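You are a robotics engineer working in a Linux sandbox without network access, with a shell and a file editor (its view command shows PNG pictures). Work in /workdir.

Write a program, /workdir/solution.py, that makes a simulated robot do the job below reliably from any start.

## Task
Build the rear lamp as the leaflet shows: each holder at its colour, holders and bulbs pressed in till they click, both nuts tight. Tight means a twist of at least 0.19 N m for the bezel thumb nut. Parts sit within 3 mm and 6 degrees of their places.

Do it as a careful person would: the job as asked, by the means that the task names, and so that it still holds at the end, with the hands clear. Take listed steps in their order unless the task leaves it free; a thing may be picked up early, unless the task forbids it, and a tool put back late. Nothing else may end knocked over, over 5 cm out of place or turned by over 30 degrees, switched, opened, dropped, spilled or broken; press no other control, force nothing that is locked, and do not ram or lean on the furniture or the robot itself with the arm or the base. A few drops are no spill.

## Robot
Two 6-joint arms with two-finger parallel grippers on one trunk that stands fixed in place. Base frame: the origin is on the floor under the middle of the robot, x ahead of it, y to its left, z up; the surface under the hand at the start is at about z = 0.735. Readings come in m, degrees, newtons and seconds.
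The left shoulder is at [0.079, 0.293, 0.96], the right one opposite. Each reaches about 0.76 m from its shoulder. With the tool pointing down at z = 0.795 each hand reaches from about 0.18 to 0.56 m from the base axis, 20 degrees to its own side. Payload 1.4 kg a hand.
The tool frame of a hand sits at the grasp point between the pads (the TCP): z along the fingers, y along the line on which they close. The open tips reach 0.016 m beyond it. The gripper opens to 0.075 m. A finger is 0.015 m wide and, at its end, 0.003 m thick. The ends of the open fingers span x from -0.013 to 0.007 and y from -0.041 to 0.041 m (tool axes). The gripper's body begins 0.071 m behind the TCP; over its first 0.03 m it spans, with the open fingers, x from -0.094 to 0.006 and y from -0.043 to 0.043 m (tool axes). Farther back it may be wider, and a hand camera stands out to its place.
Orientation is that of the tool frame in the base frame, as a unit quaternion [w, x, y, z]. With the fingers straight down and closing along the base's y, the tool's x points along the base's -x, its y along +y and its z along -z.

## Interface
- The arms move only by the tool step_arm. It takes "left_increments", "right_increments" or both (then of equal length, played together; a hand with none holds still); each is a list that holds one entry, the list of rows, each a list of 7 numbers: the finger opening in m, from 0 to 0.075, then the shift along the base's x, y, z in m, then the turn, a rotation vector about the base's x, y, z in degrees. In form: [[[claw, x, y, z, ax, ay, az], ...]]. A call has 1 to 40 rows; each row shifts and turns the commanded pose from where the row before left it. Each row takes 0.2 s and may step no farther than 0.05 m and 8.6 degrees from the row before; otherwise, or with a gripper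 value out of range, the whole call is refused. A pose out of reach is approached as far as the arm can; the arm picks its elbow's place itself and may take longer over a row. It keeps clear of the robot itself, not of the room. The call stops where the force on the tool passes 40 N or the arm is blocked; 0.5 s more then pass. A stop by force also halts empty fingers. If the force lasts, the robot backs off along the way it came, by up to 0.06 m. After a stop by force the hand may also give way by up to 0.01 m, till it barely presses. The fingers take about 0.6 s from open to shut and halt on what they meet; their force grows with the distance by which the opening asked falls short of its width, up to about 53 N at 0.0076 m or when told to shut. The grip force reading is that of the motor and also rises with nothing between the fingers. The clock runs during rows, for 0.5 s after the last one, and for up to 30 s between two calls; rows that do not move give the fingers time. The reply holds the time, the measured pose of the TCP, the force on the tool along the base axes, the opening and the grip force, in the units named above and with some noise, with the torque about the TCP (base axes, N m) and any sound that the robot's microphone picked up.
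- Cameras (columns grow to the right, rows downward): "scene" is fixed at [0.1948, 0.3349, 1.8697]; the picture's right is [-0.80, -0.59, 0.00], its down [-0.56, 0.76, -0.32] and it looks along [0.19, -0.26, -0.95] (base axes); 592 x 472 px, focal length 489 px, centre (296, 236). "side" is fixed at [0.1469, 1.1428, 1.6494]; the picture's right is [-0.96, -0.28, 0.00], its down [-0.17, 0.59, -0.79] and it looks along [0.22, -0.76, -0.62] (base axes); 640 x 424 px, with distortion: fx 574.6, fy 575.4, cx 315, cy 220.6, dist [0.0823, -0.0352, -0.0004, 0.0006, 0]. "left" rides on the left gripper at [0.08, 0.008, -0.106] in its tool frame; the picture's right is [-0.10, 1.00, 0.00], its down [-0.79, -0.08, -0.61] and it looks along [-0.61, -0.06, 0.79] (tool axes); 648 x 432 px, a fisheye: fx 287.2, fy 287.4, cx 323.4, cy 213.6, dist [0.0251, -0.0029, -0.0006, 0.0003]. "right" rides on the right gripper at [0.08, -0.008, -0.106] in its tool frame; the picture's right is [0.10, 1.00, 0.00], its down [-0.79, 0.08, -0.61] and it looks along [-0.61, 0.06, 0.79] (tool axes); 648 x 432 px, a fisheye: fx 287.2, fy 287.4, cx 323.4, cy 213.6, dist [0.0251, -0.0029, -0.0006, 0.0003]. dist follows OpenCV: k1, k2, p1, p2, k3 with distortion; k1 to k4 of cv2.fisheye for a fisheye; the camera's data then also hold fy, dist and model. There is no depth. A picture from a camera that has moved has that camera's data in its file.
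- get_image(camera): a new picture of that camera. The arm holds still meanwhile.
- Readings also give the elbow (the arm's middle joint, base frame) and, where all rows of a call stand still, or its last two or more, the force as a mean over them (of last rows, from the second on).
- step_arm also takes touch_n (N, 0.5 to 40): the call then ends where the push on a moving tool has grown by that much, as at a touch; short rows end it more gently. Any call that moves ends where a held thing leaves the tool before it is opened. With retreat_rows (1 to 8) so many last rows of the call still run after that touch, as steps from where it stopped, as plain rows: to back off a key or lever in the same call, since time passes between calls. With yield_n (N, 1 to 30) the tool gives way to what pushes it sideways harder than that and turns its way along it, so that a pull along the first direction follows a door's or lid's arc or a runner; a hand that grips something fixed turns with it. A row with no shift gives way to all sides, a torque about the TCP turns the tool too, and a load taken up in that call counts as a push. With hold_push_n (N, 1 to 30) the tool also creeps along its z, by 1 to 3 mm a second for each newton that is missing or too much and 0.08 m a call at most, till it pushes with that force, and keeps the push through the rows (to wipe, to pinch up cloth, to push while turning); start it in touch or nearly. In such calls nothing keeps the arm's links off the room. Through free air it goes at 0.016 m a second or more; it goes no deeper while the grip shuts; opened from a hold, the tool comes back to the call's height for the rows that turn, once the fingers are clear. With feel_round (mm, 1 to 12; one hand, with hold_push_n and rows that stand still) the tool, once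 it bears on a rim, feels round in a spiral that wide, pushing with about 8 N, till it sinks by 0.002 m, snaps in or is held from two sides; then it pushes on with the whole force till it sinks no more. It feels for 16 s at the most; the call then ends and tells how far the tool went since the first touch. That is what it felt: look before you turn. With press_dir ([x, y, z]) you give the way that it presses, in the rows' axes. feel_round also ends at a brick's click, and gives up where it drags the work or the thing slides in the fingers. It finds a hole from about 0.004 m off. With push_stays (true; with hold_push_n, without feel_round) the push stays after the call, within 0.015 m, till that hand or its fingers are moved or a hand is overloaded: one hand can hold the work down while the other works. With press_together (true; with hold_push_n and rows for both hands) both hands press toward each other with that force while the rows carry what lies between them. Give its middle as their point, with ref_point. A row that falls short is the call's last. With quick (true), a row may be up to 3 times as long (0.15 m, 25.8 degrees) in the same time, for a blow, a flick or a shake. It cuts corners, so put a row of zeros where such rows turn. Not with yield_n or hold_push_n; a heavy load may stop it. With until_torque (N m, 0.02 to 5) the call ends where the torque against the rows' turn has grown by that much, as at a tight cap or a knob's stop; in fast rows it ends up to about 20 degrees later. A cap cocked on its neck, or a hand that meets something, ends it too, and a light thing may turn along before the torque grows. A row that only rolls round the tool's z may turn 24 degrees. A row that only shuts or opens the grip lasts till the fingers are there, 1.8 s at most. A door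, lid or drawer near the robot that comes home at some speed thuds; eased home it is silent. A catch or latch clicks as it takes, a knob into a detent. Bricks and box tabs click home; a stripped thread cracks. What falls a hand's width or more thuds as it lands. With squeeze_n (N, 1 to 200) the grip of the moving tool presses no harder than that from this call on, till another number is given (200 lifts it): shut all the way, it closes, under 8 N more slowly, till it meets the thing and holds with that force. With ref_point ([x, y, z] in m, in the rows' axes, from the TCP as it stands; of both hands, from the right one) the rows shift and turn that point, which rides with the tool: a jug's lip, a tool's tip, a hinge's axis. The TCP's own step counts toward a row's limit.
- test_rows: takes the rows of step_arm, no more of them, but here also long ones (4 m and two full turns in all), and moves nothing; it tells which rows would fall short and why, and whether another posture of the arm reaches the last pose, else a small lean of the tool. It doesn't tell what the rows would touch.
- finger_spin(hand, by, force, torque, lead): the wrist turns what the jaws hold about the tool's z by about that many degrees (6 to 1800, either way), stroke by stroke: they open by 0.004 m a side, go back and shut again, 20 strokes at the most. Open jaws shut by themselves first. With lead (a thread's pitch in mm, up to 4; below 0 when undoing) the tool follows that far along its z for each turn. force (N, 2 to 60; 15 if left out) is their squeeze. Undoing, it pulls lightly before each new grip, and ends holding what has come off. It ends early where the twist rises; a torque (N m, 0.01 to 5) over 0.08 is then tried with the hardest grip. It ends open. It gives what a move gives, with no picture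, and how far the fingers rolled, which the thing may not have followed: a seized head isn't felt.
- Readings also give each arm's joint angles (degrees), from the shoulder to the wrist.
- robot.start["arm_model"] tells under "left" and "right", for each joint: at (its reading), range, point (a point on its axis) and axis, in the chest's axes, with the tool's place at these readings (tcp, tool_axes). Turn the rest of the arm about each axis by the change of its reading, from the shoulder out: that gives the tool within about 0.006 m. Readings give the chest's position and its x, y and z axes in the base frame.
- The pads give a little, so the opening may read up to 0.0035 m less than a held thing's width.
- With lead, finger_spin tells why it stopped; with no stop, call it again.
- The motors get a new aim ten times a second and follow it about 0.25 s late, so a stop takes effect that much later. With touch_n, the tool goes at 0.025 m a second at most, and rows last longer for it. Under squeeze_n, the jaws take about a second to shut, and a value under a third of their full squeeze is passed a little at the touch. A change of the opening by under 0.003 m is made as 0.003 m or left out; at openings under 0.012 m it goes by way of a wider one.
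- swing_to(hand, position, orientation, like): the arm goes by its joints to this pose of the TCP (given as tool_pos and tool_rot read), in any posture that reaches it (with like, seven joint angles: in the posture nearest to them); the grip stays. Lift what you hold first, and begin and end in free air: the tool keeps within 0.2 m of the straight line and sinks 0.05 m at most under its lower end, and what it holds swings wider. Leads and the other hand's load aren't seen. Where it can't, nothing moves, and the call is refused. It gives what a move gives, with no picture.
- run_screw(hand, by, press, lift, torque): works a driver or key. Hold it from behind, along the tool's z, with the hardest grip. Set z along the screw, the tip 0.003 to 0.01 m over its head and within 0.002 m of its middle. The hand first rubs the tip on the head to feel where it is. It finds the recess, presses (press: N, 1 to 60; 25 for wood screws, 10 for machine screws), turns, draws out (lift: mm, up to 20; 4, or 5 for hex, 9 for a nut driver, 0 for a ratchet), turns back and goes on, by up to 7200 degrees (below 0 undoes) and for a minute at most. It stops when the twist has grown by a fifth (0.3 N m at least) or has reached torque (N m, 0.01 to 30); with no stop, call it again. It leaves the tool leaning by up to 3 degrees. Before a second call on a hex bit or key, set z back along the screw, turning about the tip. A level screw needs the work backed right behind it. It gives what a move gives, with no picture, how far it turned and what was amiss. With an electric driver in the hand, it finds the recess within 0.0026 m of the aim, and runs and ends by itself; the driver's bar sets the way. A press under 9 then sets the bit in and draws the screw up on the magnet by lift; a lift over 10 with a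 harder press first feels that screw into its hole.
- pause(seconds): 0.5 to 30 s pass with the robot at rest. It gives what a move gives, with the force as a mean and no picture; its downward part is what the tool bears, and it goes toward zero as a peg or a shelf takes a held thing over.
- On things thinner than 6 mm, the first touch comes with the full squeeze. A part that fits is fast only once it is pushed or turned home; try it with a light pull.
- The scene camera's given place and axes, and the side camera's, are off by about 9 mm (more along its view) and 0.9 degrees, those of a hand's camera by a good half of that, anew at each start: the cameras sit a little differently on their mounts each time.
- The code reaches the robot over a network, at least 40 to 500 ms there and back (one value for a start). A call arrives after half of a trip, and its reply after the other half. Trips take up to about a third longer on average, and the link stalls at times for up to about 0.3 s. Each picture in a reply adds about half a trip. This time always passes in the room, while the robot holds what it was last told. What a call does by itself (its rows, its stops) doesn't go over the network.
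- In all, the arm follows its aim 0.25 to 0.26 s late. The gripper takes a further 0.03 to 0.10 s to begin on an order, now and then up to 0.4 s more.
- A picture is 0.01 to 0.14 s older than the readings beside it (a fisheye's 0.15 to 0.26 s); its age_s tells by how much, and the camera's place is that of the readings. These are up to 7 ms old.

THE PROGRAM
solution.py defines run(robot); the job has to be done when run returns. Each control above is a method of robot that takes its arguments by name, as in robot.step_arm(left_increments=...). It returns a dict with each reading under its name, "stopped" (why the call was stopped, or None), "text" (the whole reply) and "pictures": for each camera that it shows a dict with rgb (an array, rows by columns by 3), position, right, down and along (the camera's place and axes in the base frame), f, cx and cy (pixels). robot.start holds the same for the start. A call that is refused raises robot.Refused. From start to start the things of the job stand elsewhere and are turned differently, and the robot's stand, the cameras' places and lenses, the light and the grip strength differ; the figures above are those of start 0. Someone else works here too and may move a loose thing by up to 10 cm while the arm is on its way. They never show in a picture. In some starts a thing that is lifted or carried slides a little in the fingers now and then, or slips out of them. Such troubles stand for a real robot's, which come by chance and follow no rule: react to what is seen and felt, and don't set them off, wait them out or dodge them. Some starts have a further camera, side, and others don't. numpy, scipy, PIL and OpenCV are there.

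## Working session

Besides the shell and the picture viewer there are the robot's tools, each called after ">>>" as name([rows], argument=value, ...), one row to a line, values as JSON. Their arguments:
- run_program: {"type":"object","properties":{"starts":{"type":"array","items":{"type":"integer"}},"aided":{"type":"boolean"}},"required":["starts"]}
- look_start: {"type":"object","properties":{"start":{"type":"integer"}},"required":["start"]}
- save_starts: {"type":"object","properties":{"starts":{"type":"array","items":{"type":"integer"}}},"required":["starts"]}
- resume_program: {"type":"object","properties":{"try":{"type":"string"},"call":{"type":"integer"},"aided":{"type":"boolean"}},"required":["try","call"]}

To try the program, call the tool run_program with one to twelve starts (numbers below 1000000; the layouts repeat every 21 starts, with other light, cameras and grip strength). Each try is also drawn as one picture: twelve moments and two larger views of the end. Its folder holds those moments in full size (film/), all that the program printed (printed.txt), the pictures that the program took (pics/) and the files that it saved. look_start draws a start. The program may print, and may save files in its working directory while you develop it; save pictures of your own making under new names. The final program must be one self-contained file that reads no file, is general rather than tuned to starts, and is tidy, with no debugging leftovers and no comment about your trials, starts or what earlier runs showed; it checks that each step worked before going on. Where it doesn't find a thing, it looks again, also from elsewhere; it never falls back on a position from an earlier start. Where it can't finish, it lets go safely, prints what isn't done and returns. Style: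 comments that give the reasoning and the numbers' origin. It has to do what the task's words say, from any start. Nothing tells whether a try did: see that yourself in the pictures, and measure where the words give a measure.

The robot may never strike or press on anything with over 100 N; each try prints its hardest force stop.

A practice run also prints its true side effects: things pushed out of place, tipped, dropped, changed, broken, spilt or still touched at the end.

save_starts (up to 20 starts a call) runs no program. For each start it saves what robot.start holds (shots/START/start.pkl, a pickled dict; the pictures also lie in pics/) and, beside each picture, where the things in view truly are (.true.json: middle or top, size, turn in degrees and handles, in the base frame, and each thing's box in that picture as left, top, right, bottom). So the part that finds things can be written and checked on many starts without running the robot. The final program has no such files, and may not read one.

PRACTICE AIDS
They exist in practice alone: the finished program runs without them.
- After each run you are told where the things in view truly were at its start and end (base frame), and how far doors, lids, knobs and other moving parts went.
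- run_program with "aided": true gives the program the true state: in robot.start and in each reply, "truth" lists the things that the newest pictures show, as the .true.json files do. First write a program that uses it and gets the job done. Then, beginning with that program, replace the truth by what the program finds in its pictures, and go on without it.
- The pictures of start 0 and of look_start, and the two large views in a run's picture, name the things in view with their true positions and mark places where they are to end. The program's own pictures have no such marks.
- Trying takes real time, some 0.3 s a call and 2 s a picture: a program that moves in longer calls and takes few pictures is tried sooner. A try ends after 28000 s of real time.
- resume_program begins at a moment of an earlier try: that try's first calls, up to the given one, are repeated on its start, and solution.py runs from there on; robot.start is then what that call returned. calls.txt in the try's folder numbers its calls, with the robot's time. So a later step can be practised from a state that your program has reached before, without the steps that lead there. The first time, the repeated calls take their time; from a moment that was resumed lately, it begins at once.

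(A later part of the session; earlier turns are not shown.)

```bash
cd /workdir && cat src/p1_arm.py
```

```text
from collections import Counter, namedtuple
from contextlib import suppress

import cv2
import numpy as np
from scipy import ndimage
from scipy.spatial.transform import Rotation
import sys; sys.path.insert(0, "/workdir/dev"); import dbg; from dbg import log, snap, s6   #D

MM = 0.001
DEG = np.pi / 180
EX, EY, EZ = np.eye(3)
TABLE = 0.735                       # height of the work top (task sheet)
HANDS = ("left", "right")
SIDE = {"left": 1.0, "right": -1.0}


class Trouble(Exception):
    """A step did not work; the caller looks again and retries, or gives up."""


class NoWay(Trouble):
    """No clear way was found for a move, so nothing has moved."""


class Missing(Trouble):
    """A thing was not found anywhere on the table."""


# ----------------------------------------------------------------------------------------------
# Geometry
# ----------------------------------------------------------------------------------------------

def unit(v):
    v = np.asarray(v, float)
    return v / (np.linalg.norm(v, axis=-1, keepdims=True) + 1e-12)


def turn(axis, angle):
    """Rotation matrices about the x (0), y (1) or z (2) axis, for an array of angles."""
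    angle = np.asarray(angle, float)
    R = np.zeros(angle.shape + (3, 3))
    i, j = (axis + 1) % 3, (axis + 2) % 3
    R[..., axis, axis] = 1
    R[..., i, i] = R[..., j, j] = np.cos(angle)
    R[..., j, i] = np.sin(angle)
    R[..., i, j] = -np.sin(angle)
    return R


def expm(v):
    return Rotation.from_rotvec(v).as_matrix()


def logm(R):
    return Rotation.from_matrix(R).as_rotvec()


def swing(a, b):
    """The shortest rotation that takes direction a to direction b."""
    axis = np.cross(a, b)
    if np.linalg.norm(axis) < 1e-9:
        axis = np.cross(a, EX if abs(a[0]) < 0.9 else EY)
    return expm(unit(axis) * angle_between(a, b))


def angle_between(a, b):
    return np.arctan2(np.linalg.norm(np.cross(a, b), axis=-1), np.sum(np.multiply(a, b), -1))


def wrap(angle):
    return (angle + np.pi) % (2 * np.pi) - np.pi


class Pose:
    """A rigid frame, or an array of them: origin p and axes as the columns of R."""

    def __init__(self, p=(0, 0, 0), R=np.eye(3)):
        self.p, self.R = np.array(p, float), np.array(R, float)

    def __matmul__(self, other):
        return Pose(self.p + (self.R @ other.p[..., None])[..., 0], self.R @ other.R)

    def __getitem__(self, index):
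        return Pose(self.p[index], self.R[index])

    def inv(self):
        Rt = np.swapaxes(self.R, -1, -2)
        return Pose(-(Rt @ self.p[..., None])[..., 0], Rt)

    def out(self, points):
        """Points of this frame, in the outer frame."""
        points = np.asarray(points, float) @ np.swapaxes(self.R, -1, -2)
        return points + (self.p if self.p.ndim == 1 else self.p[:, None])

    def into(self, points):
        return (np.asarray(points, float) - self.p) @ self.R

    def shifted(self, shift):
        return Pose(self.p + shift, self.R)

    def nudged(self, step):
        """Shifted by step[:3] and turned about its origin by step[3:], in outer axes."""
        return Pose(self.p + step[:3], expm(step[3:]) @ self.R)

    def minus(self, other):
        return np.r_[self.p - other.p, logm(self.R @ other.R.T)]

    @property
    def axis(self):
        return self.R[..., 2]

    @property
    def yaw(self):
        return np.arctan2(self.R[..., 1, 0], self.R[..., 0, 0])


def flat(x, y, z, yaw=0.0):
    return Pose([x, y, z], turn(2, yaw))


def grid(*axes):
    """Every combination of the given values, one to a row."""
    return np.stack(np.meshgrid(*axes, indexing="ij"), -1).reshape(-1, len(axes))


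def span(half, step):
    n = int(round(half / step))
    return np.arange(-n, n + 1) * step


# ----------------------------------------------------------------------------------------------
# Arm: link lengths and ranges are those of robot.start["arm_model"], turned back to a square
# posture. Both arms use the same signs here: yaw, three pitches, side swing, roll.
# ----------------------------------------------------------------------------------------------

SHOULDER_OUT, UPPER, FORE, FORE_SET, WRIST, HAND, CRANK = 0.02, 0.264, 0.245, 0.06, 0.074, 0.1663, 0.044
FORE_LENGTH, FORE_BEND = np.hypot(FORE, FORE_SET), np.arctan2(FORE_SET, FORE)
JOINT_LOW = np.array([-148, -88, 22, -88, -88, -118]) * DEG    # elbow: stay 8 degrees off straight
JOINT_HIGH = np.array([148, 118, 175, 88, 88, 118]) * DEG
DOWN = np.diag([-1.0, 1.0, -1.0])


def lean(heading, tilt):
    """Tool axes with a level closing line. The camera faces `heading`; a positive tilt swings
    the fingers that way and the camera down."""
    return turn(2, heading) @ turn(1, -np.asarray(tilt, float)) @ DOWN


class Arm:
    """Kinematics of one arm, and the map between what its motors read and where it truly is."""

    # Unknowns of the calibration: six joint zeros, shift and tilt of the shoulder, and the sag
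    # of joints 2 to 5 (rad per N m of gravity torque).
    ERROR_MEAN = np.r_[0, 0.5, np.zeros(8), -1.0, 0.05, 0.04, 0.25, 0.27] * DEG
    ERROR_SD = np.r_[np.array([1, 1, 1, 3, 3, 2]) * DEG, [8 * MM] * 3, [0.7 * DEG] * 2,
                     np.array([0.04, 0.04, 0.2, 0.15]) * DEG]
    PLAY = np.array([0, 0, 0, 0.12, 0.12, 0]) * DEG     # gear play, taken up by the hand's weight

    def __init__(self, hand):
        self.hand = hand
        self.base = np.array([0.06, 0.3 * SIDE[hand], 0.96])
        self.error = self.ERROR_MEAN.copy()
        self.table_tint = np.zeros(2)           # the table's colour to this arm's camera

    def chain(self, q):
        """Tool pose, and a point and the direction of each joint axis."""
        q = np.asarray(q, float)
        R1 = turn(2, q[..., 0])
        R2 = R1 @ turn(1, q[..., 1])
        R3 = R2 @ turn(1, q[..., 2] - np.pi / 2)
        R4 = R3 @ turn(1, q[..., 3] - np.pi / 2)
        R5 = R4 @ turn(0, q[..., 4])
        R = R5 @ turn(2, q[..., 5]) @ DOWN
        shoulder = self.base + R1[..., 0] * SHOULDER_OUT
        elbow = shoulder + R2[..., 2] * UPPER
        wrist = elbow + R3[..., 0] * FORE + R3[..., 2] * FORE_SET
        cross = wrist - R4[..., 2] * WRIST
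        tcp = cross + R[..., 0] * CRANK + R[..., 2] * HAND
        points = np.stack([self.base + 0 * tcp, shoulder, elbow, wrist, cross, cross], -2)
        axes = np.stack([R1[..., 2], R1[..., 1], R1[..., 1], R1[..., 1], R4[..., 0], R5[..., 2]], -2)
        return Pose(tcp, R), points, axes

    def forward(self, q):
        return self.chain(q)[0]

    def inverse(self, pose):
        """Joint angles for a tool pose. The last two axes cross in the arm's upright plane,
        which gives the first joint; the rest is a plane two-link problem."""
        w = pose.p - pose.R[..., 0] * CRANK - pose.R[..., 2] * HAND - self.base
        yaw = np.arctan2(w[..., 1], w[..., 0])
        M = turn(2, -yaw) @ pose.R @ DOWN
        pitch = np.arctan2(M[..., 0, 2], M[..., 2, 2])
        r = np.hypot(w[..., 0], w[..., 1]) - SHOULDER_OUT + WRIST * np.sin(pitch)
        z = w[..., 2] + WRIST * np.cos(pitch)
        bend = np.arccos(np.clip((r * r + z * z - UPPER ** 2 - FORE_LENGTH ** 2) / (2 * UPPER * FORE_LENGTH), -1, 1))
        lift = np.arctan2(r, z) - np.arctan2(FORE_LENGTH * np.sin(bend), UPPER + FORE_LENGTH * np.cos(bend))
        elbow = bend + FORE_BEND
        return np.stack([yaw, lift, elbow, pitch + np.pi - lift - elbow,
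                         -np.arcsin(np.clip(M[..., 1, 2], -1, 1)), np.arctan2(M[..., 1, 0], M[..., 1, 1])], -1)

    def gravity(self, q):
        """Rough gravity torques (N m); only their shape matters, the calibration scales them."""
        tool, points, axes = self.chain(q)
        middles = [(points[..., j, :] + points[..., j + 1, :]) / 2 for j in (1, 2, 3)]
        middles += [points[..., 4, :] + tool.axis * 0.02, points[..., 4, :] + tool.axis * 0.09 + tool.R[..., 0] * 0.01]
        torque = np.zeros(np.shape(q))
        for link, (middle, kg) in enumerate(zip(middles, (1.2, 0.9, 0.45, 0.4, 0.55)), 1):
            moment = np.cross(middle[..., None, :] - points, -9.81 * kg * EZ)
            torque[..., :link + 1] += np.sum(moment * axes, -1)[..., :link + 1]
        return torque

    def bend(self, q, error):
        torque = self.gravity(q)
        return error[:6] + np.r_[0, error[11:15], 0] * torque + self.PLAY * np.tanh(torque / 0.05)

    def stand(self, error):
        R = expm(np.r_[error[9:11], 0])
        return Pose(self.base + error[6:9] - R @ self.base, R)

    def true_pose(self, q, error=None):
        """Where the tool is when the motors read q."""
        error = self.error if error is None else error
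        return self.stand(error) @ self.forward(q + self.bend(q, error))

    def joints_for(self, pose):
        """The motor readings at which the tool truly is at this pose."""
        q = self.inverse(self.stand(self.error).inv() @ pose)
        return q - self.bend(q - self.error[:6], self.error)

    def slack(self, pose):
        """Angle left to the nearest joint limit at this pose; negative when out of reach."""
        q = self.joints_for(pose)
        straight = q[..., 2] + self.error[2] < JOINT_LOW[2]
        return np.where(straight, -1.0, np.minimum(q - JOINT_LOW, JOINT_HIGH - q).min(-1))

    def bearing(self, point):
        return np.arctan2(point[..., 1] - self.base[1], point[..., 0] - self.base[0])

    def distance(self, point):
        return np.linalg.norm((point - self.base)[..., :2], axis=-1)
```

```bash
cd /workdir && cat src/p2_view.py src/p3_shape.py
```

```text
# ----------------------------------------------------------------------------------------------
# Hand-camera pictures
# ----------------------------------------------------------------------------------------------

# Corners of a finger in the tool frame, y counted from its pad, measured from hand-camera
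# pictures at several openings: tip inside, tip outside, knee, shoulder, heel of the tip, and a
# point far up the sloping back edge.
FINGER = np.array([[6.02, 0, 15.3], [6.66, 2.63, 15.5], [6.67, 7.49, -11.8], [6.65, 24.77, -53.2],
                   [-6.74, -0.26, 13.7], [-54.55, 2.43, -41.2]]) * MM
FINGER_EDGES = ((0, 1, 2), (1, 2, 8), (2, 3, 12), (0, 4, 3), (4, 5, 16))     # from, to, samples
# The camera's place on the tool as the robot reckons it (from its own readings).
RECKONED_MOUNT = {"left": Pose([0.07946, 0.00917, -0.10595], expm([-0.4970, -0.5474, 1.6011])),
                  "right": Pose([0.07939, -0.00734, -0.10680], expm([-0.5340, -0.4838, 1.4151]))}


GAMMA = 2.2


def sample(image, uv, how=cv2.INTER_LINEAR):
    """Image values at an array of pixel positions."""
    shape, n = uv.shape[:-1], uv[..., 0].size
    rows = -(-max(n, 1) // 1024)                  # cv2.remap takes only so many rows and columns
    where = np.zeros((rows * 1024, 2), np.float32)
    where[:n] = uv.reshape(-1, 2)
    values = cv2.remap(image, where.reshape(rows, 1024, 2), None, how, borderMode=cv2.BORDER_REPLICATE)
    return values.reshape(rows * 1024, -1)[:n].reshape(shape + image.shape[2:])


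def brightest(rgb):
    return np.maximum(np.maximum(rgb[..., 0], rgb[..., 1]), rgb[..., 2])


def tint(rgb):
    """Colour without brightness: the logarithms of red and of blue against green."""
    log = np.log(rgb + 0.02)
    return np.stack([log[..., 0] - log[..., 1], log[..., 2] - log[..., 1]], -1)


class View:
    """One fisheye picture with the poses of its camera and of the tool that carries it."""

    def __init__(self, picture, arm, mount, opening):
        self.arm, self.mount, self.opening = arm, mount, opening
        self.rgb = picture["rgb"]
        self.focal = np.array([picture["f"], picture.get("fy", picture["f"])])
        self.centre = np.array([picture["cx"], picture["cy"]])
        self.dist = np.array(picture["dist"], float)
        u, _, vt = np.linalg.svd(np.array([picture["right"], picture["down"], picture["along"]], float).T)
        self.q = arm.inverse(Pose(picture["position"], u @ vt) @ RECKONED_MOUNT[arm.hand].inv())
        self.cache = {}
        self.put(self.reckoned())

    def reckoned(self, change=0.0):
        """The tool's pose by the arm's error model."""
        return self.arm.true_pose(self.q, self.arm.error + change)

    def put(self, tool):
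        self.tool, self.camera = tool, tool @ self.mount

    def pixel(self, local):
        """Pixels of points given in the camera's own frame (OpenCV's fisheye model)."""
        r = np.hypot(local[..., 0], local[..., 1]) + 1e-12
        angle = np.arctan2(r, local[..., 2])
        bent = angle * (1 + angle ** 2 * np.polyval(self.dist[::-1], angle ** 2))
        return local[..., :2] * (bent / r)[..., None] * self.focal + self.centre

    def project(self, points):
        return self.pixel(self.camera.into(points))

    def ray(self, uv):
        d = (uv - self.centre) / self.focal
        angle = bent = np.linalg.norm(d, axis=-1) + 1e-12
        for _ in range(5):
            angle = bent / (1 + angle ** 2 * np.polyval(self.dist[::-1], angle ** 2))
        return np.concatenate([d * (np.sin(angle) / bent)[..., None], np.cos(angle)[..., None]], -1) @ self.camera.R.T

    def on_level(self, uv, z):
        d = self.ray(uv)
        return self.camera.p + d * ((z - self.camera.p[2]) / np.minimum(d[..., 2], -1e-3))[..., None]

    def in_picture(self, points, border=6):
        uv = self.project(points)
        size = np.array(self.rgb.shape[1::-1])
        disc = np.linalg.norm(uv - self.centre, axis=-1) < 0.485 * size[0] - border      # the lens's round image
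        return disc & np.all((uv > border) & (uv < size - 1 - border), -1)

    def behind_hand(self, points, margin=1.5 * MM):
        """Whether the sight line passes the gripper's front face or a finger's inner face."""
        eye = self.mount.p
        d = self.tool.into(points) - eye
        half = self.opening / 2
        with np.errstate(divide="ignore", invalid="ignore"):
            t = (FINGER[1, 0] - eye[0]) / d[..., 0]
            y, z = np.abs(eye[1] + t * d[..., 1]) - half, eye[2] + t * d[..., 2]
            thick = np.interp(-z, [-FINGER[1, 2], -FINGER[2, 2], -FINGER[3, 2], 0.062], [*FINGER[1:4, 1], 0.029])
            finger = (y > -margin) & (y < thick + margin) & (z < FINGER[1, 2] + margin)
            body = (z < -0.057 + margin) & (y + half < np.maximum(0.05, half + 0.032))
            hidden = (t > 0) & (t < 1) & (finger | body)
            t = (np.sign(d[..., 1]) * max(half - margin / 2, 0) - eye[1]) / d[..., 1]
            x, z = eye[0] + t * d[..., 0], eye[2] + t * d[..., 2]
            back = np.interp(-z, [-FINGER[4, 2], 0.08], [FINGER[4, 0], -0.088])
            hidden |= (t > 0) & (t < 1) & (x < FINGER[1, 0]) & (x > back - margin) & (z < FINGER[1, 2] + margin)
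        return hidden

    def sees(self, points, margin=1.5 * MM):
        return self.in_picture(points) & ~self.behind_hand(points, margin)

    def open_pixels(self):
        """Mask of the pixels that show the room, not the hand or the lens's rim."""
        if "open" not in self.cache:
            rows, cols = self.rgb.shape[:2]
            far = self.camera.p + 0.3 * self.ray(grid(np.arange(0, rows, 2) + 0.5, np.arange(0, cols, 2) + 0.5)[:, ::-1])
            self.cache["open"] = np.kron(self.sees(far).reshape(rows // 2, -1), np.ones((2, 2))).astype(np.uint8)
        return self.cache["open"]

    def colours(self):
        """Each pixel's tint and (logarithm of) brightness against the table's, which takes out
        the camera's colour cast and exposure."""
        tints, light = self.tints(), np.log(brightest(self.smooth()) + 0.02)
        table = (np.linalg.norm(tints, axis=-1) < 0.06) & (self.open_pixels() > 0)
        return np.dstack([tints, light - np.median(light[table] if table.sum() > 500 else light)])

    def tints(self):
        return tint(self.smooth()) - np.float32(self.arm.table_tint)

    def smooth(self):
        return cv2.GaussianBlur(self.rgb.astype(np.float32) / 255, (0, 0), 0.7)

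    @property
    def linear(self):
        """The picture in units of light, where blur does not shift an edge."""
        if "linear" not in self.cache:
            self.cache["linear"] = cv2.GaussianBlur((self.rgb.astype(np.float32) / 255) ** GAMMA, (0, 0), 0.7)
        return self.cache["linear"]

    def across(self, points, tangents):
        """Pixels of edge points, and the unit normals of those edges in the picture."""
        uv = self.project(points)
        t = unit(self.project(points + 1e-4 * unit(tangents)) - uv)
        return uv, np.stack([t[:, 1], -t[:, 0]], -1)

    def find_edges(self, uv, normal, reach):
        """Offset (pixels, along the normal) and contrast of the best edge near each point."""
        s = span(reach + 1.5, 0.5)
        side = np.stack([-normal[:, 1], normal[:, 0]], -1)[:, None]
        line = uv[:, None] + s[:, None] * normal[:, None]
        colour = sample(self.linear, np.stack([line - 1.2 * side, line, line + 1.2 * side]), cv2.INTER_CUBIC).mean(0)
        slope = np.linalg.norm(colour[:, 4:] - colour[:, :-4], axis=-1) / 2
        contrast = slope / (0.1 + GAMMA * brightest(colour[:, 2:-2]))         # the same in sun and shade
        s = s[2:-2]
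        peak = (slope[:, 1:-1] >= slope[:, :-2]) & (slope[:, 1:-1] > slope[:, 2:])
        merit = peak * np.sqrt(contrast[:, 1:-1]) * np.exp(-0.5 * (s[1:-1] / (0.6 * reach)) ** 2)
        k, rows = merit.argmax(1) + 1, np.arange(len(uv))
        a, b, c = slope[rows, k - 1], slope[rows, k], slope[rows, k + 1]
        offset = s[k] + np.clip(0.25 * (a - c) / np.minimum(a - 2 * b + c, -1e-9), -0.5, 0.5)
        return offset, contrast[rows, k] * (merit.max(1) > 0)

    def edge_maps(self):
        """For 8 edge directions, how clearly each pixel lies near such an edge (0 to 1)."""
        if "edges" not in self.cache:
            image = cv2.GaussianBlur(self.smooth(), (0, 0), 0.8)
            scale = 8 * (0.15 + brightest(image)[..., None])
            gx, gy = cv2.Sobel(image, -1, 1, 0) / scale, cv2.Sobel(image, -1, 0, 1) / scale
            xx, xy, yy = (cv2.GaussianBlur((a * b) @ np.ones(3, np.float32), (0, 0), 0.8) for a, b in ((gx, gx), (gx, gy), (gy, gy)))
            maps = []
            for angle in np.arange(8) * np.pi / 8:
                along = (xx - yy) * np.float32(np.cos(2 * angle)) + 2 * xy * np.float32(np.sin(2 * angle))
                clear = np.maximum(along, 0) ** 2 / ((xx + yy + 1e-9) * (xx + yy + 0.03 ** 2))
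                maps.append(cv2.GaussianBlur(clear, (0, 0), 0.7))
            self.cache["edges"] = (np.stack(maps) * 255).astype(np.uint8)
        return self.cache["edges"]

    def edge_support(self, uv, normal):
        maps = self.edge_maps()
        way = np.round(np.arctan2(normal[..., 1], normal[..., 0]) * 8 / np.pi).astype(int) % 8
        col = np.clip(uv[..., 0] + 0.5, 0, maps.shape[2] - 1).astype(int)
        row = np.clip(uv[..., 1] + 0.5, 0, maps.shape[1] - 1).astype(int)
        return maps[way, row, col] / np.float32(255)


def finger_outline(opening):
    """Points and tangents of both fingers' outline in the tool frame."""
    points, tangents = [], []
    for a, b, n in FINGER_EDGES[:5 if opening > 0.035 else 3]:      # nearly shut, the back edges are hidden
        points.append(np.linspace(FINGER[a], FINGER[b], n + 2)[1:-1] + EY * opening / 2)
        tangents.append(np.tile(FINGER[b] - FINGER[a], (n, 1)))
    points, tangents, mirror = np.concatenate(points), np.concatenate(tangents), [1, -1, 1]
    return np.r_[points, points * mirror], np.r_[tangents, tangents * mirror]


def edge_weight(offset, contrast, reach):
    """Faint edges and edges far from the model count less; a clear one is good to 0.4 px."""
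    return np.clip(contrast / 0.05, 0, 1) ** 2 / (1 + (offset / (0.25 * reach)) ** 2) ** 2 / 0.4 ** 2


def pose_jacobian(view, points, uv, normal, origin):
    """How edge points move along their normals (pixels) as their body shifts and turns."""
    J = np.stack([np.sum((view.project(points + 1e-6 * e) - uv) * normal, -1) / 1e-6 for e in np.eye(3)], -1)
    return np.c_[J, np.cross(points - origin, J)]


def calibrate_mount(views):
    """The camera's true place on the tool, from the fingers' outline at several openings.
    The task sheet puts it about 5 mm and half a degree off the reckoned one."""
    reckoned = RECKONED_MOUNT[views[0].arm.hand]
    shifts = grid(span(0.018, 0.001), span(0.018, 0.001), span(0.024, 0.002)) @ reckoned.R.T
    support = np.zeros(len(shifts))
    for view in views:
        view.mount = reckoned
        view.put(Pose())
        points, tangents = (a[::2] for a in finger_outline(view.opening))
        support += view.edge_support(view.project(points - shifts[:, None]), view.across(points, tangents)[1]).mean(1)
    hand = Pose(-shifts[support.argmax()])             # moving the hand is the same as moving the camera back
    centre = Pose(reckoned.p)
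    prior = np.r_[[6 * MM] * 3, [0.4 * DEG] * 3] ** -2.0
    for reach in (4, 4, 3, 2, 2, 2):
        H, b, found = np.diag(prior), -prior * (hand @ centre).minus(centre), []
        for view in views:
            points, tangents = finger_outline(view.opening)
            points = hand.out(points)
            uv, normal = view.across(points, tangents)
            offset, contrast = view.find_edges(uv, normal, reach)
            J, w = pose_jacobian(view, points, uv, normal, hand.out(centre.p)), edge_weight(offset, contrast, reach)
            H, b = H + J.T @ (J * w[:, None]), b + J.T @ (w * offset)
            found.append((np.abs(offset) < 0.7) & (contrast > 0.03))
        hand = (hand @ centre).nudged(np.linalg.solve(H, b)) @ centre.inv()
    return hand.inv() @ reckoned, np.concatenate(found).mean()


# ----------------------------------------------------------------------------------------------
# Shapes: solids give distances (for clearance and for hidden edges), edges are what is fitted
# to the pictures. They are written in millimetres.
# ----------------------------------------------------------------------------------------------

class Box:
    def __init__(self, xs, ys, zs, R=None):
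        limits = np.array([xs, ys, zs], float) * MM
        self.centre, self.half, self.R = limits.mean(1), np.ptp(limits, axis=1) / 2, R

    def distance(self, points):
        points = points if self.R is None else points @ self.R
        x, y, z = (np.abs(points[..., i] - self.centre[i]) - self.half[i] for i in range(3))
        return np.sqrt(sum(np.maximum(d, 0) ** 2 for d in (x, y, z))) + np.minimum(np.maximum(np.maximum(x, y), z), 0)

    def met_by(self, eye, rays):
        eye, rays = (eye, rays) if self.R is None else (eye @ self.R, rays @ self.R)
        ends = (self.centre - eye + np.array([[-1], [1]]) * (self.half + MM))[..., None] / (rays.T + 1e-12)
        return np.maximum(ends.min(0).max(0), 0) < ends.max(0).min(0)


class Rod:
    """An upright cylinder."""

    def __init__(self, radius, zs, x=0, y=0):
        self.centre, self.radius, self.half = np.array([x, y, np.mean(zs)]) * MM, radius * MM, np.ptp(zs) / 2 * MM

    def distance(self, points):
        x, y, z = (points[..., i] - self.centre[i] for i in range(3))
        r, z = np.sqrt(x * x + y * y) - self.radius, np.abs(z) - self.half
        return np.sqrt(np.maximum(r, 0) ** 2 + np.maximum(z, 0) ** 2) + np.minimum(np.maximum(r, z), 0)


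class Turned:
    """A solid of revolution about z, from the (radius, height) corners of its section."""
    CELL, RIM = 0.2 * MM, 60 * MM

    def __init__(self, section):
        self.section = np.array(section, float) * MM
        self.low = self.section[:, 1].min() - self.RIM
        inside = np.zeros((int(np.ptp(self.section[:, 1]) / self.CELL + 2 * self.RIM / self.CELL),
                           int((self.section[:, 0].max() + self.RIM) / self.CELL)), np.uint8)
        cv2.fillPoly(inside, [np.round((self.section - [0, self.low]) / self.CELL).astype(np.int32)], 1)
        self.table = (cv2.distanceTransform(1 - inside, cv2.DIST_L2, cv2.DIST_MASK_PRECISE)
                      - np.maximum(cv2.distanceTransform(inside, cv2.DIST_L2, cv2.DIST_MASK_PRECISE) - 1, 0)) * self.CELL

    def distance(self, points):
        col = np.minimum(np.hypot(points[..., 0], points[..., 1]) / self.CELL + 0.5, self.table.shape[1] - 1)
        row = np.clip((points[..., 2] - self.low) / self.CELL + 0.5, 0, self.table.shape[0] - 1)
        return self.table[row.astype(int), col.astype(int)]


class Line:
    def __init__(self, a, b, step=4):
        a, b = np.array(a, float), np.array(b, float)
        n = max(2, int(np.linalg.norm(b - a) / step))
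        self.points = (a + (np.arange(n)[:, None] + 0.5) / n * (b - a)) * MM
        self.tangents = np.tile(unit(b - a), (n, 1))

    def seen_from(self, eye):
        return self.points, self.tangents


class Circle(Line):
    def __init__(self, radius, z, x=0, y=0):
        R = turn(2, np.linspace(0, 2 * np.pi, int(np.clip(2.5 * radius, 12, 40)), endpoint=False))
        self.points, self.tangents = (R[..., 0] * radius + [x, y, z]) * MM, R[..., 1]


class Wall:
    """The two outlines of a cylinder or cone between two (radius, height) pairs."""

    def __init__(self, a, b, x=0, y=0):
        self.a, self.b, self.centre = np.array(a, float) * MM, np.array(b, float) * MM, np.array([x, y, 0]) * MM
        n = max(3, int(np.linalg.norm(self.b - self.a) / (2 * MM)))
        self.along = (np.arange(n)[:, None] + 1) / (n + 1)

    def seen_from(self, eye):
        eye = eye - self.centre
        (r, z), (dr, dz) = self.a, self.b - self.a
        graze = (r + dr / dz * (eye[2] - z)) / (np.hypot(eye[0], eye[1]) + 1e-9)
        if abs(graze) > 0.95:                             # seen end-on, it has no outline
            return np.zeros((0, 3)), np.zeros((0, 3))
        points, tangents = [], []
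        for side in (1, -1):
            out = turn(2, np.arctan2(eye[1], eye[0]) + side * np.arccos(graze))[:, 0]
            step = out * dr + EZ * dz
            points.append(self.centre + out * r + EZ * z + self.along * step)
            tangents.append(np.tile(side * unit(step), (len(self.along), 1)))
        return np.concatenate(points), np.concatenate(tangents)


class Ball:
    """The outline of a sphere on the z axis, above a given height."""

    def __init__(self, radius, z, above):
        self.radius, self.centre, self.above = radius * MM, EZ * z * MM, above * MM

    def seen_from(self, eye):
        toward, near = unit(eye - self.centre), self.radius / np.linalg.norm(eye - self.centre)
        R = swing(EZ, toward) @ turn(2, np.linspace(0, 2 * np.pi, 36, endpoint=False))
        points = self.centre + self.radius * (toward * near + R[..., 0] * np.sqrt(1 - near ** 2))
        keep = points[:, 2] > self.above
        return points[keep], R[keep, :, 1]


class Bevel:
    """A chamfered top edge: its upper crease shows from outside, its lower one from across the top."""

    def __init__(self, a, b, z, size):
        self.corner, self.out = np.r_[a, z] * MM, np.cross(unit(np.r_[np.subtract(b, a), 0]), EZ)
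        self.near = Line(np.r_[a, z] - size * self.out, np.r_[b, z] - size * self.out, 6)
        self.far = Line(np.r_[a, z - size], np.r_[b, z - size], 6)

    def seen_from(self, eye):
        return (self.near if (eye - self.corner) @ self.out > 0 else self.far).seen_from(eye)


def corners(xs, ys):
    return [(xs[0], ys[0]), (xs[1], ys[0]), (xs[1], ys[1]), (xs[0], ys[1])]


def sides(points):
    return zip(points, points[1:] + points[:1])


def outline(points, z, step=4):
    return [Line([*a, z], [*b, z], step) for a, b in sides(points)]


class Shape:
    def __init__(self, solids, edges, holes=(), grey=False):
        self.solids, self.edges, self.holes, self.grey = solids, edges, holes, grey
        points = np.concatenate([edge.seen_from(np.array([0.3, 0, 0]))[0] for edge in edges])
        self.middle = (points.min(0) + points.max(0)) / 2
        self.radius = np.linalg.norm(points - self.middle, axis=1).max() + 3 * MM
        self.skin = np.r_[points[::3], points[::3] * [1, 1, 0]]      # stands for the shape while it is carried

    def distance(self, points):
        d = np.array(np.min([solid.distance(points) for solid in self.solids], 0))
        near = d < 3 * MM
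        if self.holes and near.any():
            d[near] = np.max([d[near]] + [-hole.distance(points[near]) for hole in self.holes], 0)
        return d

    def seen_from(self, eye):
        """Points and tangents of all edges, hidden or not, and the edge that each belongs to."""
        parts = [edge.seen_from(eye) for edge in self.edges]
        return (np.concatenate([p for p, _ in parts]), np.concatenate([t for _, t in parts]),
                np.repeat(np.arange(len(parts)), [len(p) for p, _ in parts]))


class Body:
    """A shape at a pose. `expect` states what is known of the pose before looking."""
    SIGHT_STEPS = np.r_[np.arange(1, 24), np.arange(24, 90, 3)] * MM

    def __init__(self, shape, pose):
        self.shape, self.pose, self.skin = shape, pose, shape.skin
        self.place = None                # its pose in the housing's frame, once it has been put in
        self.expect([10 * MM] * 3, [10 * DEG] * 3)

    def expect(self, shift_sd, turn_sd, axes=np.eye(3)):
        both = np.kron(np.eye(2), axes)
        self.guess, self.stiffness = self.pose, both * np.r_[shift_sd, turn_sd] ** -2.0 @ both.T
        return self

    def expect_level(self, shift_sd, yaw_sd):
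        return self.expect([shift_sd, shift_sd, 0.02 * MM], [0.01 * DEG, 0.01 * DEG, yaw_sd])

    @property
    def middle(self):
        return self.pose.out(self.shape.middle)

    def distance(self, points):
        return self.shape.distance(self.pose.into(points))

    def hides(self, points, eye):
        """Whether the sight lines from the points to the eye pass through this body."""
        toward, gap = unit(eye - points), self.middle - points
        nearest = np.clip(np.sum(gap * toward, -1), 0, self.SIGHT_STEPS[-1])[:, None]
        hidden = np.linalg.norm(gap - nearest * toward, axis=-1) < self.shape.radius
        if hidden.any():
            path = points[hidden, None] + self.SIGHT_STEPS[:, None] * toward[hidden, None]
            hidden[hidden] = self.distance(path).min(1) < -0.25 * MM
        return hidden

    def visible_edges(self, view, others=()):
        """Edge points and tangents (own frame) and edge numbers that show in the view."""
        eye = view.camera.p
        local, tangents, number = self.shape.seen_from(self.pose.into(eye))
        points = self.pose.out(local)
        keep = view.sees(points) & (np.linalg.norm(points - eye, axis=1) < FARTHEST)
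        for body in [self, *(other for other in others if other is not self)]:
            if keep.any():
                keep[keep] = ~body.hides(points[keep], eye)
        return local[keep], tangents[keep], number[keep]


FARTHEST = 0.45                 # beyond this a pixel is over 1.5 mm wide, and edges run together
VIEW_SD = np.r_[[1 * MM] * 3, [0.2 * DEG] * 3]        # what the arm's error model leaves unexplained
EDGE_BIAS = 0.3                 # pixels by which blur shifts a whole edge toward its dark side


def edge_sightings(views, bodies, others=()):
    """A function that measures the bodies' edges in the views, for `adjust`."""
    shown = [(view, body, body.visible_edges(view, [*bodies, *others])) for view in views for body in bodies]

    def measure(reach):
        for view, body, (local, tangents, number) in shown:
            if len(local) >= 4:
                points = body.pose.out(local)
                uv, normal = view.across(points, tangents @ body.pose.R.T)
                offset, contrast = view.find_edges(uv, normal, reach)
                yield view, body, points, uv, normal, offset, edge_weight(offset, contrast, reach), number
    return measure


def adjust(views, bodies, measure, reaches, view_sd=VIEW_SD, arms=()):
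    """Least-squares fit of the bodies' poses to what is measured in the views. Each view may
    leave the pose that its arm's model gives by view_sd, and the errors of `arms` are fitted too."""
    slot = {id(x): slice(6 * i, 6 * i + 6) for i, x in enumerate([*views, *bodies])}
    n, k = 6 * len(slot), len(Arm.ERROR_SD)
    slot.update({id(arm): slice(n + k * i, n + k * i + k) for i, arm in enumerate(arms)})
    n += k * len(arms)
    for reach in reaches:
        H, b = np.zeros((n, n)), np.zeros(n)
        priors = [(body, body.stiffness, body.guess.minus(body.pose)) for body in bodies]
        for x, stiffness, off in priors + [(arm, np.diag(Arm.ERROR_SD ** -2.0), Arm.ERROR_MEAN - arm.error) for arm in arms]:
            H[slot[id(x)], slot[id(x)]], b[slot[id(x)]] = stiffness, stiffness @ off
        for view in views:
            A, model = np.zeros((6, n)), view.reckoned()
            A[:, slot[id(view)]] = np.eye(6)
            if view.arm in arms:
                A[:, slot[id(view.arm)]] = np.transpose([model.minus(view.reckoned(d)) for d in 1e-6 * np.eye(k)]) / 1e-6
            A, off = A / view_sd[:, None], model.minus(view.tool) / view_sd
            trust = 1 / (1 + off @ off / 40)
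            H, b = H + trust * A.T @ A, b + trust * A.T @ off
        for view, body, points, uv, normal, offset, weight, number in measure(reach):
            J = pose_jacobian(view, points, uv, normal, body.pose.p)
            J = np.c_[J, -J[:, :3], -np.cross(points - view.tool.p, J[:, :3]), offset]
            sums = (number == np.unique(number)[:, None]) * weight           # each edge's bias is left open
            shared = sums @ J
            M = J.T @ (J * weight[:, None]) - shared.T @ (shared / (sums.sum(1) + EDGE_BIAS ** -2)[:, None])
            where = np.r_[slot[id(body)], slot[id(view)]]
            H[np.ix_(where, where)] += M[:12, :12]
            b[where] += M[:12, 12]
        change = np.linalg.solve(H, b)
        for view in views:
            view.put(view.tool.nudged(change[slot[id(view)]]))
        for body in bodies:
            body.pose = body.pose.nudged(change[slot[id(body)]])
        for arm in arms:
            arm.error = arm.error + change[slot[id(arm)]]


def fit(views, bodies, others=(), reaches=(4, 3, 2), **options):
    for reach in reaches:
        adjust(views, bodies, edge_sightings(views, bodies, others), (reach, reach), **options)


def agreement(views, body, others=()):
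    """Share of the body's visible edge points that have an edge within a pixel, and their number."""
    found = [weight * 0.4 ** 2 * (1 + (offset / 0.625) ** 2) ** 2 * (np.abs(offset) < 1)
             for *_, offset, weight, _ in edge_sightings(views, [body], others)(2.5)]
    return (np.concatenate(found).mean(), sum(map(len, found))) if found else (0.0, 0)
```

```bash
cd /workdir && cat src/p4_parts.py src/p5_find.py
```

```text
# ----------------------------------------------------------------------------------------------
# The lamp's parts and the furniture of the job. All sizes were measured from hand-camera
# pictures; each frame has its origin on the underside, in the middle.
# ----------------------------------------------------------------------------------------------

SOCKETS = {"orange": -102, "red": -34, "blue": 34, "white": 102}      # along the housing
STUDS = (-162, 162)
DECK, POST_TOP, STUD_TOP = 20, 49, 77
BOARD_TOP = 9
RAILS = ((-52, 20), (0, 23))                                          # across the rack, and top
RACK_HOLES = (-114, -38, 38, 114)

HOUSING = Shape(
    [Box((-180, 180), (-48, 48), (0, DECK - 0.5))]
    + [Rod(r, (DECK - 1, top), x) for x in STUDS for r, top in ((9, POST_TOP), (3, STUD_TOP))],
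    [Bevel(a, b, DECK, 1) for a, b in sides(corners((-180, 180), (-48, 48)))]
    + [Circle(r, DECK, x) for x in SOCKETS.values() for r in (16.9, 9.5)]
    + [line for x in SOCKETS.values() for line in outline(corners((x - 26, x + 26), (-45, -33)), DECK)]
    + [Wall((r, low), (r, top), x) for x in STUDS for r, low, top in ((9, DECK, POST_TOP), (2.9, POST_TOP, STUD_TOP))]
    + [Circle(9, DECK, x) for x in STUDS],
    holes=[Rod(9, (8, 30), x) for x in SOCKETS.values()], grey=True)

# With the bezel in the hand, little but the lenses' tops shows of the lamp.
LAMP = Shape(HOUSING.solids, HOUSING.edges + [Circle(24.45, 77.3, x) for x in SOCKETS.values()])

BOARD = Shape([Box((-149, 149), (-87.5, 87.5), (0, BOARD_TOP))],
              outline(corners((-149, 149), (-87.5, 87.5)), BOARD_TOP, 6))

RACK = Shape(
    [Box((-149.5, 149.5), (-79.5, 79.5), (0, BOARD_TOP))]
    + [Box((-140, 140), (y - 13.75, y + 13.75), (0, top)) for y, top in RAILS]
    + [Rod(2, (0, 17), x, 46) for x in (-38, 38)],
    outline(corners((-149.5, 149.5), (-79.5, 79.5)), BOARD_TOP, 6)
    + [line for y, top in RAILS for line in outline(corners((-140, 140), (y - 13.75, y + 13.75)), top, 8)]
    + [Circle(8.9, top, x, y) for x in RACK_HOLES for y, top in RAILS],
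    holes=[Rod(8.9, (BOARD_TOP, 40), x, y) for x in RACK_HOLES for y, _ in RAILS])

BEZEL = Shape(
    [Box((-132, 132), (-33, 33), (0, 5)), Box((-176, 176), (-14, 14), (0, 5))],
    outline(corners((-132, 132), (-33, 33)), 5, 5)
    + [Line([side * a, b, 5], [side * c, d, 5]) for side in (-1, 1)
       for a, b, c, d in ((134, -14, 176, -14), (176, -14, 176, 14), (176, 14, 134, 14))]
    + [Circle(26.4, 5, x) for x in SOCKETS.values()] + [Circle(3.75, 5, x) for x in STUDS],
    holes=[Rod(26.4, (-9, 14), x) for x in SOCKETS.values()] + [Rod(3.75, (-9, 14), x) for x in STUDS], grey=True)

BEZEL_LIES = 24                                                       # on its rest, over the table
REST = Shape([Box((-111, 111), (-32, 32), (0, 6))] + [Box((x - 6, x + 6), (-32, 32), (0, BEZEL_LIES)) for x in (-68, 68)],
             outline(corners((-111, 111), (-32, 32)), 6))

LEANING = turn(0, -29 * DEG)                                          # the leaflet, an A3 sheet on an easel
LEAFLET = Shape([Box((-215, 215), (-2, 6), (0, 300), LEANING), Box((-215, 215), (0, 185), (0, 3))],
                [Line([x, 0, 0], LEANING @ [x, 0, 297]) for x in (-215, 215)], grey=True)

HOLDER = Shape(
    [Turned([(0, 0), (7.85, 0), (7.85, 10.2), (11.35, 10.2), (11.35, 30), (8.6, 30), (8.6, 15), (0, 15)])],
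    [Circle(7.55, 0.3), Wall((7.85, 0), (7.85, 10.2)), Circle(11.35, 10.2), Wall((11.35, 10.2), (11.35, 30)),
     Circle(11.35, 30), Circle(8.6, 30)])

GLOBE = [(12.15 * np.cos(a), 34.8 + 12.15 * np.sin(a)) for a in np.linspace(-22, 90, 9) * DEG]
BULB = Shape(
    [Turned([(0, 1.7), (7.45, 1.7), (7.45, 18), *GLOBE])],
    [Circle(7.45, 1.7), Wall((7.45, 1.7), (7.45, 18)), Circle(7.45, 18), Wall((7.4, 20), GLOBE[0]), Ball(12.15, 34.8, GLOBE[0][1])])

CUP = Shape(
    [Turned([(12, 0), (25.2, 0), (25.2, 26), (22.9, 26), (19, 13), (12, 6)])],
    [Circle(25.2, 0.3), Wall((25.2, 0), (25.2, 26)), Circle(25.2, 25.7), Circle(22.9, 26), Circle(12, 6)])

LENS = Shape(
    [Turned([(0, 0), (28.9, 0), (28.9, 8.6), (25.7, 8.6), (25, 37.3), (0, 37.3)])],
    [Circle(28.9, 0), Circle(28.9, 8.6), Wall((28.9, 0), (28.9, 8.6)), Wall((25.7, 8.6), (25.05, 36.2)), Circle(24.45, 37.2)])

NUT = Shape(
    [Turned([(2.8, 0), (7, 0), (7, 6), (12, 6), (12, 17), (2.8, 17)])],
    [Circle(7, 0), Wall((7, 0), (7, 6)), Circle(12, 6), Wall((12, 6), (12, 17)), Circle(12, 17), Circle(2.8, 17)])


def directions(step):
    """Frames whose z axes cover the sphere, about `step` apart."""
    tilts = np.linspace(0, np.pi, int(round(np.pi / step)) + 1)
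    pairs = np.concatenate([grid([t], np.linspace(0, 2 * np.pi, max(1, int(2 * np.pi * np.sin(t) / step)), endpoint=False))
                            for t in tilts])
    return turn(2, pairs[:, 1]) @ turn(1, pairs[:, 0])


class Kind:
    """A kind of round part. It is held by its axis at the first height in `grips` (the others
    serve only to move it to a better place), with the fingertips `bite` beyond that point.
    Going into the lamp it could first touch with its origin at height `entry`, and ends at `seat`.
    `lies` is its axis's tilt when it rests on its side."""

    def __init__(self, name, shape, grips, bite, squeeze, entry, seat, lies):
        self.name, self.shape, self.squeeze, self.lies = name, shape, squeeze, lies * DEG
        self.grips, self.bite, self.entry, self.seat = np.array(grips) * MM, bite * MM, entry * MM, seat * MM
        section = shape.solids[0].section
        self.width, self.length = self.width_at(self.grips[0]), np.ptp(section[:, 1])
        self.middle = EZ * (section[:, 1].min() + self.length / 2)
        rings = [ring for a, b in sides(list(section)) for ring in np.linspace(a, b, int(np.linalg.norm(b - a) / (7 * MM)) + 2)[:-1]]
        self.skin = np.concatenate([turn(2, np.arange(12) * np.pi / 6)[..., 0] * r + EZ * z for r, z in rings if r > 0])
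        cells = grid(*[span(0.03, self.width / 7)] * 3) + self.middle
        heights = self.middle[2] + np.linspace(-0.42, 0.42, 20) * self.length
        width = np.interp(cells[:, 2], heights, [self.width_at(z) for z in heights], 0, 0)
        self.core = self.thinned(cells[np.hypot(cells[:, 0], cells[:, 1]) < 0.425 * width], 32)
        self.outlines = np.array([self.outline(tilt) for tilt in np.linspace(0, np.pi, 37)])

    def width_at(self, height):
        return 2 * float(0.05 - self.shape.distance(np.array([0.05, 0, height])))

    @staticmethod
    def thinned(rows, n):
        return rows[np.linspace(0, len(rows) - 1, n).astype(int)]

    def outline(self, tilt):
        """The edges that show from this angle off the axis, at a usual distance."""
        eye = self.middle + 0.2 * turn(1, tilt)[:, 2]
        points, tangents, _ = self.shape.seen_from(eye)
        return self.thinned(np.c_[points, tangents][~Body(self.shape, Pose()).hides(points, eye)], 56)


# A holder needs the full squeeze for its press; glass and thin walls get about half of it.
KINDS = {kind.name: kind for kind in (
    Kind("holder", HOLDER, grips=(21, 27, 14), bite=6.5, squeeze=200, entry=DECK, seat=10, lies=90),
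    Kind("cup", CUP, grips=(17,), bite=7.5, squeeze=25, entry=40, seat=DECK, lies=90),
    Kind("bulb", BULB, grips=(34.8, 11), bite=7.5, squeeze=30, entry=38.3, seat=24.5, lies=81),
    Kind("lens", LENS, grips=(26,), bite=7.5, squeeze=25, entry=46, seat=40, lies=97),
    Kind("nut", NUT, grips=(11.5,), bite=4.5, squeeze=30, entry=STUD_TOP, seat=54, lies=90))}

STOCK = {("lens", "amber"): 1, ("lens", "red"): 2, ("lens", "clear"): 1, ("cup", "grey"): 4,
         **{("holder", colour): 1 for colour in SOCKETS}, ("nut", "brass"): 2, ("bulb", "amber"): 1, ("bulb", "clear"): 3}


class Part(Body):
    def __init__(self, sort, pose):
        self.sort, self.kind = sort, KINDS[sort[0]]
        super().__init__(self.kind.shape, pose)
        self.skin = self.kind.skin

    def crowds(self, other):
        """Whether the two are too near each other to be both there. Only in the lamp do parts stack."""
        stacked = other.place and other.kind.seat < self.kind.seat
        return not stacked and np.linalg.norm((self.middle - other.middle)[:2]) < 0.4 * (self.kind.width + other.kind.width)

    def stands_in(self, seat):
        """Whether it is in this seat, with at most a press or some turns still to be given."""
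        x, y, z = seat.into(self.pose.p) / MM
        height, tilt = {"holder": (11, 10), "bulb": (5, 10), "nut": (9, 10)}.get(self.kind.name, (2.5, 4))
        return np.hypot(x, y) < 2.5 and z < height and angle_between(self.pose.axis, EZ) < tilt * DEG

    def __str__(self):
        return " ".join(self.sort[::-1])


# ----------------------------------------------------------------------------------------------
# Finding things
# ----------------------------------------------------------------------------------------------

# Colours against the table's, as View.colours gives them, with their spread.
COLOURS = {"orange": ((0.55, -0.34, 0.4), (0.12, 0.14, 0.5)),
           "red": ((1.0, 0.06, 0.3), (0.25, 0.1, 0.6)),
           "blue": ((-0.14, 0.58, 0.1), (0.12, 0.15, 0.6)),
           "white": ((0.14, 0.16, 0.55), (0.08, 0.08, 0.25)),
           "deck": ((0.19, 0.11, -0.6), (0.1, 0.1, 0.3))}


def likeness(colours, name):
    mean, sd = COLOURS[name]
    return np.exp(-0.5 * np.sum(((colours - np.float32(mean)) / np.float32(sd)) ** 2, -1))


def ring_mean(image, inner, outer):
    """The mean of an image over a ring round each pixel."""
    r = np.hypot(*np.meshgrid(span(outer, 1), span(outer, 1)))
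    ring = np.float32((r >= inner) & (r <= outer))
    return cv2.filter2D(np.float32(image), -1, ring / ring.sum(), borderType=cv2.BORDER_CONSTANT)


def find_rings(view):
    """Rough places of the sockets' coloured rings on the dark deck, from one picture."""
    cell, eye = 1.5 * MM, view.camera.p
    cells = span(0.3, cell)
    plane = grid(eye[0] + cells, eye[1] + cells, [TABLE + DECK * MM]).reshape(len(cells), len(cells), 3)
    uv = view.project(plane)
    colours, shown = sample(view.colours(), uv), sample(view.open_pixels(), uv, cv2.INTER_NEAREST)
    dark = shown * (colours[..., 2] < cv2.dilate(colours[..., 2] * shown, np.ones((21, 21))) - 0.3)
    setting = ring_mean(dark, 14, 18) * ring_mean(dark, 0, 4) * (ring_mean(shown, 0, 13) > 0.98)
    rings = {}
    for name in SOCKETS:
        score = ring_mean(likeness(colours, name), 6.5, 10.5) * setting
        if score.max() > 0.2:
            rings[name] = plane.reshape(-1, 3)[score.argmax()]
    spaced = lambda a, b: abs(np.linalg.norm(rings[a] - rings[b]) / abs(SOCKETS[a] - SOCKETS[b]) / MM - 1) < 0.2
    return {a: place for a, place in rings.items() if any(spaced(a, b) for b in rings if b != a)}


def calibrate_on_housing(views):
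    """Finds the housing, and with it the arms' errors: first from the rings, then from all edges."""
    rings = [find_rings(view) for view in views]
    places = {name: [r[name] for r in rings if name in r] for name in SOCKETS}
    if min(map(len, places.values())) < 2:
        raise Trouble("the housing's four sockets are not in sight")
    row = np.array([np.median(p, 0) for p in places.values()])
    along = row[-1] - row[0]
    housing = Body(HOUSING, flat(*row.mean(0)[:2], TABLE, np.arctan2(along[1], along[0]))).expect_level(0.05, 20 * DEG)
    sightings = [(view, np.repeat([[SOCKETS[name] * MM, 0, DECK * MM] for name in r], 2, 0),
                  np.repeat(view.project(np.array(list(r.values()))), 2, 0), np.tile(np.eye(2), (len(r), 1)))
                 for view, r in zip(views, rings) if r]

    def measure(reach):
        for view, local, seen, normal in sightings:
            points = housing.pose.out(local)
            uv = view.project(points)
            offset = np.sum((seen - uv) * normal, 1)
            yield view, housing, points, uv, normal, offset, 1 / (1 + (offset / reach) ** 2) ** 2, np.arange(len(uv))

    views = [s[0] for s in sightings]
    arms = list({view.arm.hand: view.arm for view in views}.values())
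    adjust(views, [housing], measure, (80, 40, 20, 10, 5, 3), arms=arms)
    fit(views, [housing], arms=arms)
    return housing


def search_flat(views, shape, foot, xs, ys, yaws):
    """The level pose within these bounds whose top edges are best borne out by the pictures.
    The pictures' edges are gathered in a map for each height, over which the shape is slid."""
    cell = 2 * MM
    local, tangents, _ = shape.seen_from(EZ)
    level = np.abs(tangents[:, 2]) < 0.1
    local, tangents = local[level][::2], tangents[level][::2]
    heights, layer = np.unique(np.round(local[:, 2] / (3 * MM)), return_inverse=True)
    pad = int(shape.radius / cell) + 2
    nx, ny = int(np.ptp(xs) / cell) + 1, int(np.ptp(ys) / cell) + 1
    plane = grid(xs[0] + cell * np.arange(-pad, nx + pad), ys[0] + cell * np.arange(-pad, ny + pad), [foot])
    maps, weight = np.zeros((len(heights), 8, len(plane)), np.float32), np.full((len(heights), 1, len(plane)), 0.5)
    for view in views:
        near = np.nonzero(np.linalg.norm(plane - view.camera.p, axis=1) < 0.36)[0]
        for k in range(len(heights)):
            points = plane[near] + EZ * local[layer == k, 2].mean()
            uv = view.project(points)
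            shown = sample(view.open_pixels(), uv, cv2.INTER_NEAREST) > 0
            points, uv = points[shown], uv[shown]
            dx, dy = view.project(points + EX * MM) - uv, view.project(points + EY * MM) - uv
            for way, angle in enumerate(np.arange(8) * np.pi / 8):
                maps[k, way, near[shown]] += view.edge_support(uv, (dx * np.cos(angle) + dy * np.sin(angle))[:, ::-1] * [1, -1])
            weight[k, 0, near[shown]] += 1
    maps = np.float32(maps / weight).reshape(len(heights), 8, nx + 2 * pad, ny + 2 * pad)
    found = []
    for yaw in yaws:
        steps = np.round(local @ turn(2, yaw).T / cell).astype(int) + pad
        ways = np.round((np.arctan2(tangents[:, 1], tangents[:, 0]) + yaw) * 8 / np.pi).astype(int) % 8
        score = sum(maps[k, way, i:i + nx, j:j + ny] for k, way, (i, j, _) in zip(layer, ways, steps))
        i, j = np.unravel_index(score.argmax(), score.shape)
        found.append((score[i, j], flat(xs[0] + i * cell, ys[0] + j * cell, foot, yaw)))
    return Body(shape, max(found, key=lambda f: f[0])[1]).expect_level(5 * MM, 2 * DEG)


def support(views, body, shifts, others=()):
    """How well the pictures' edges bear out the body, at each of these shifts from its pose."""
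    total, count = np.zeros(len(shifts)), 0
    for view in views:
        local, tangents, _ = body.visible_edges(view, others)
        points = body.pose.out(local)
        normal = view.across(points, tangents @ body.pose.R.T)[1]
        total += view.edge_support(view.project(points + shifts[:, None]), normal).sum(1)
        count += len(points)
    return total / (count + 20)
```

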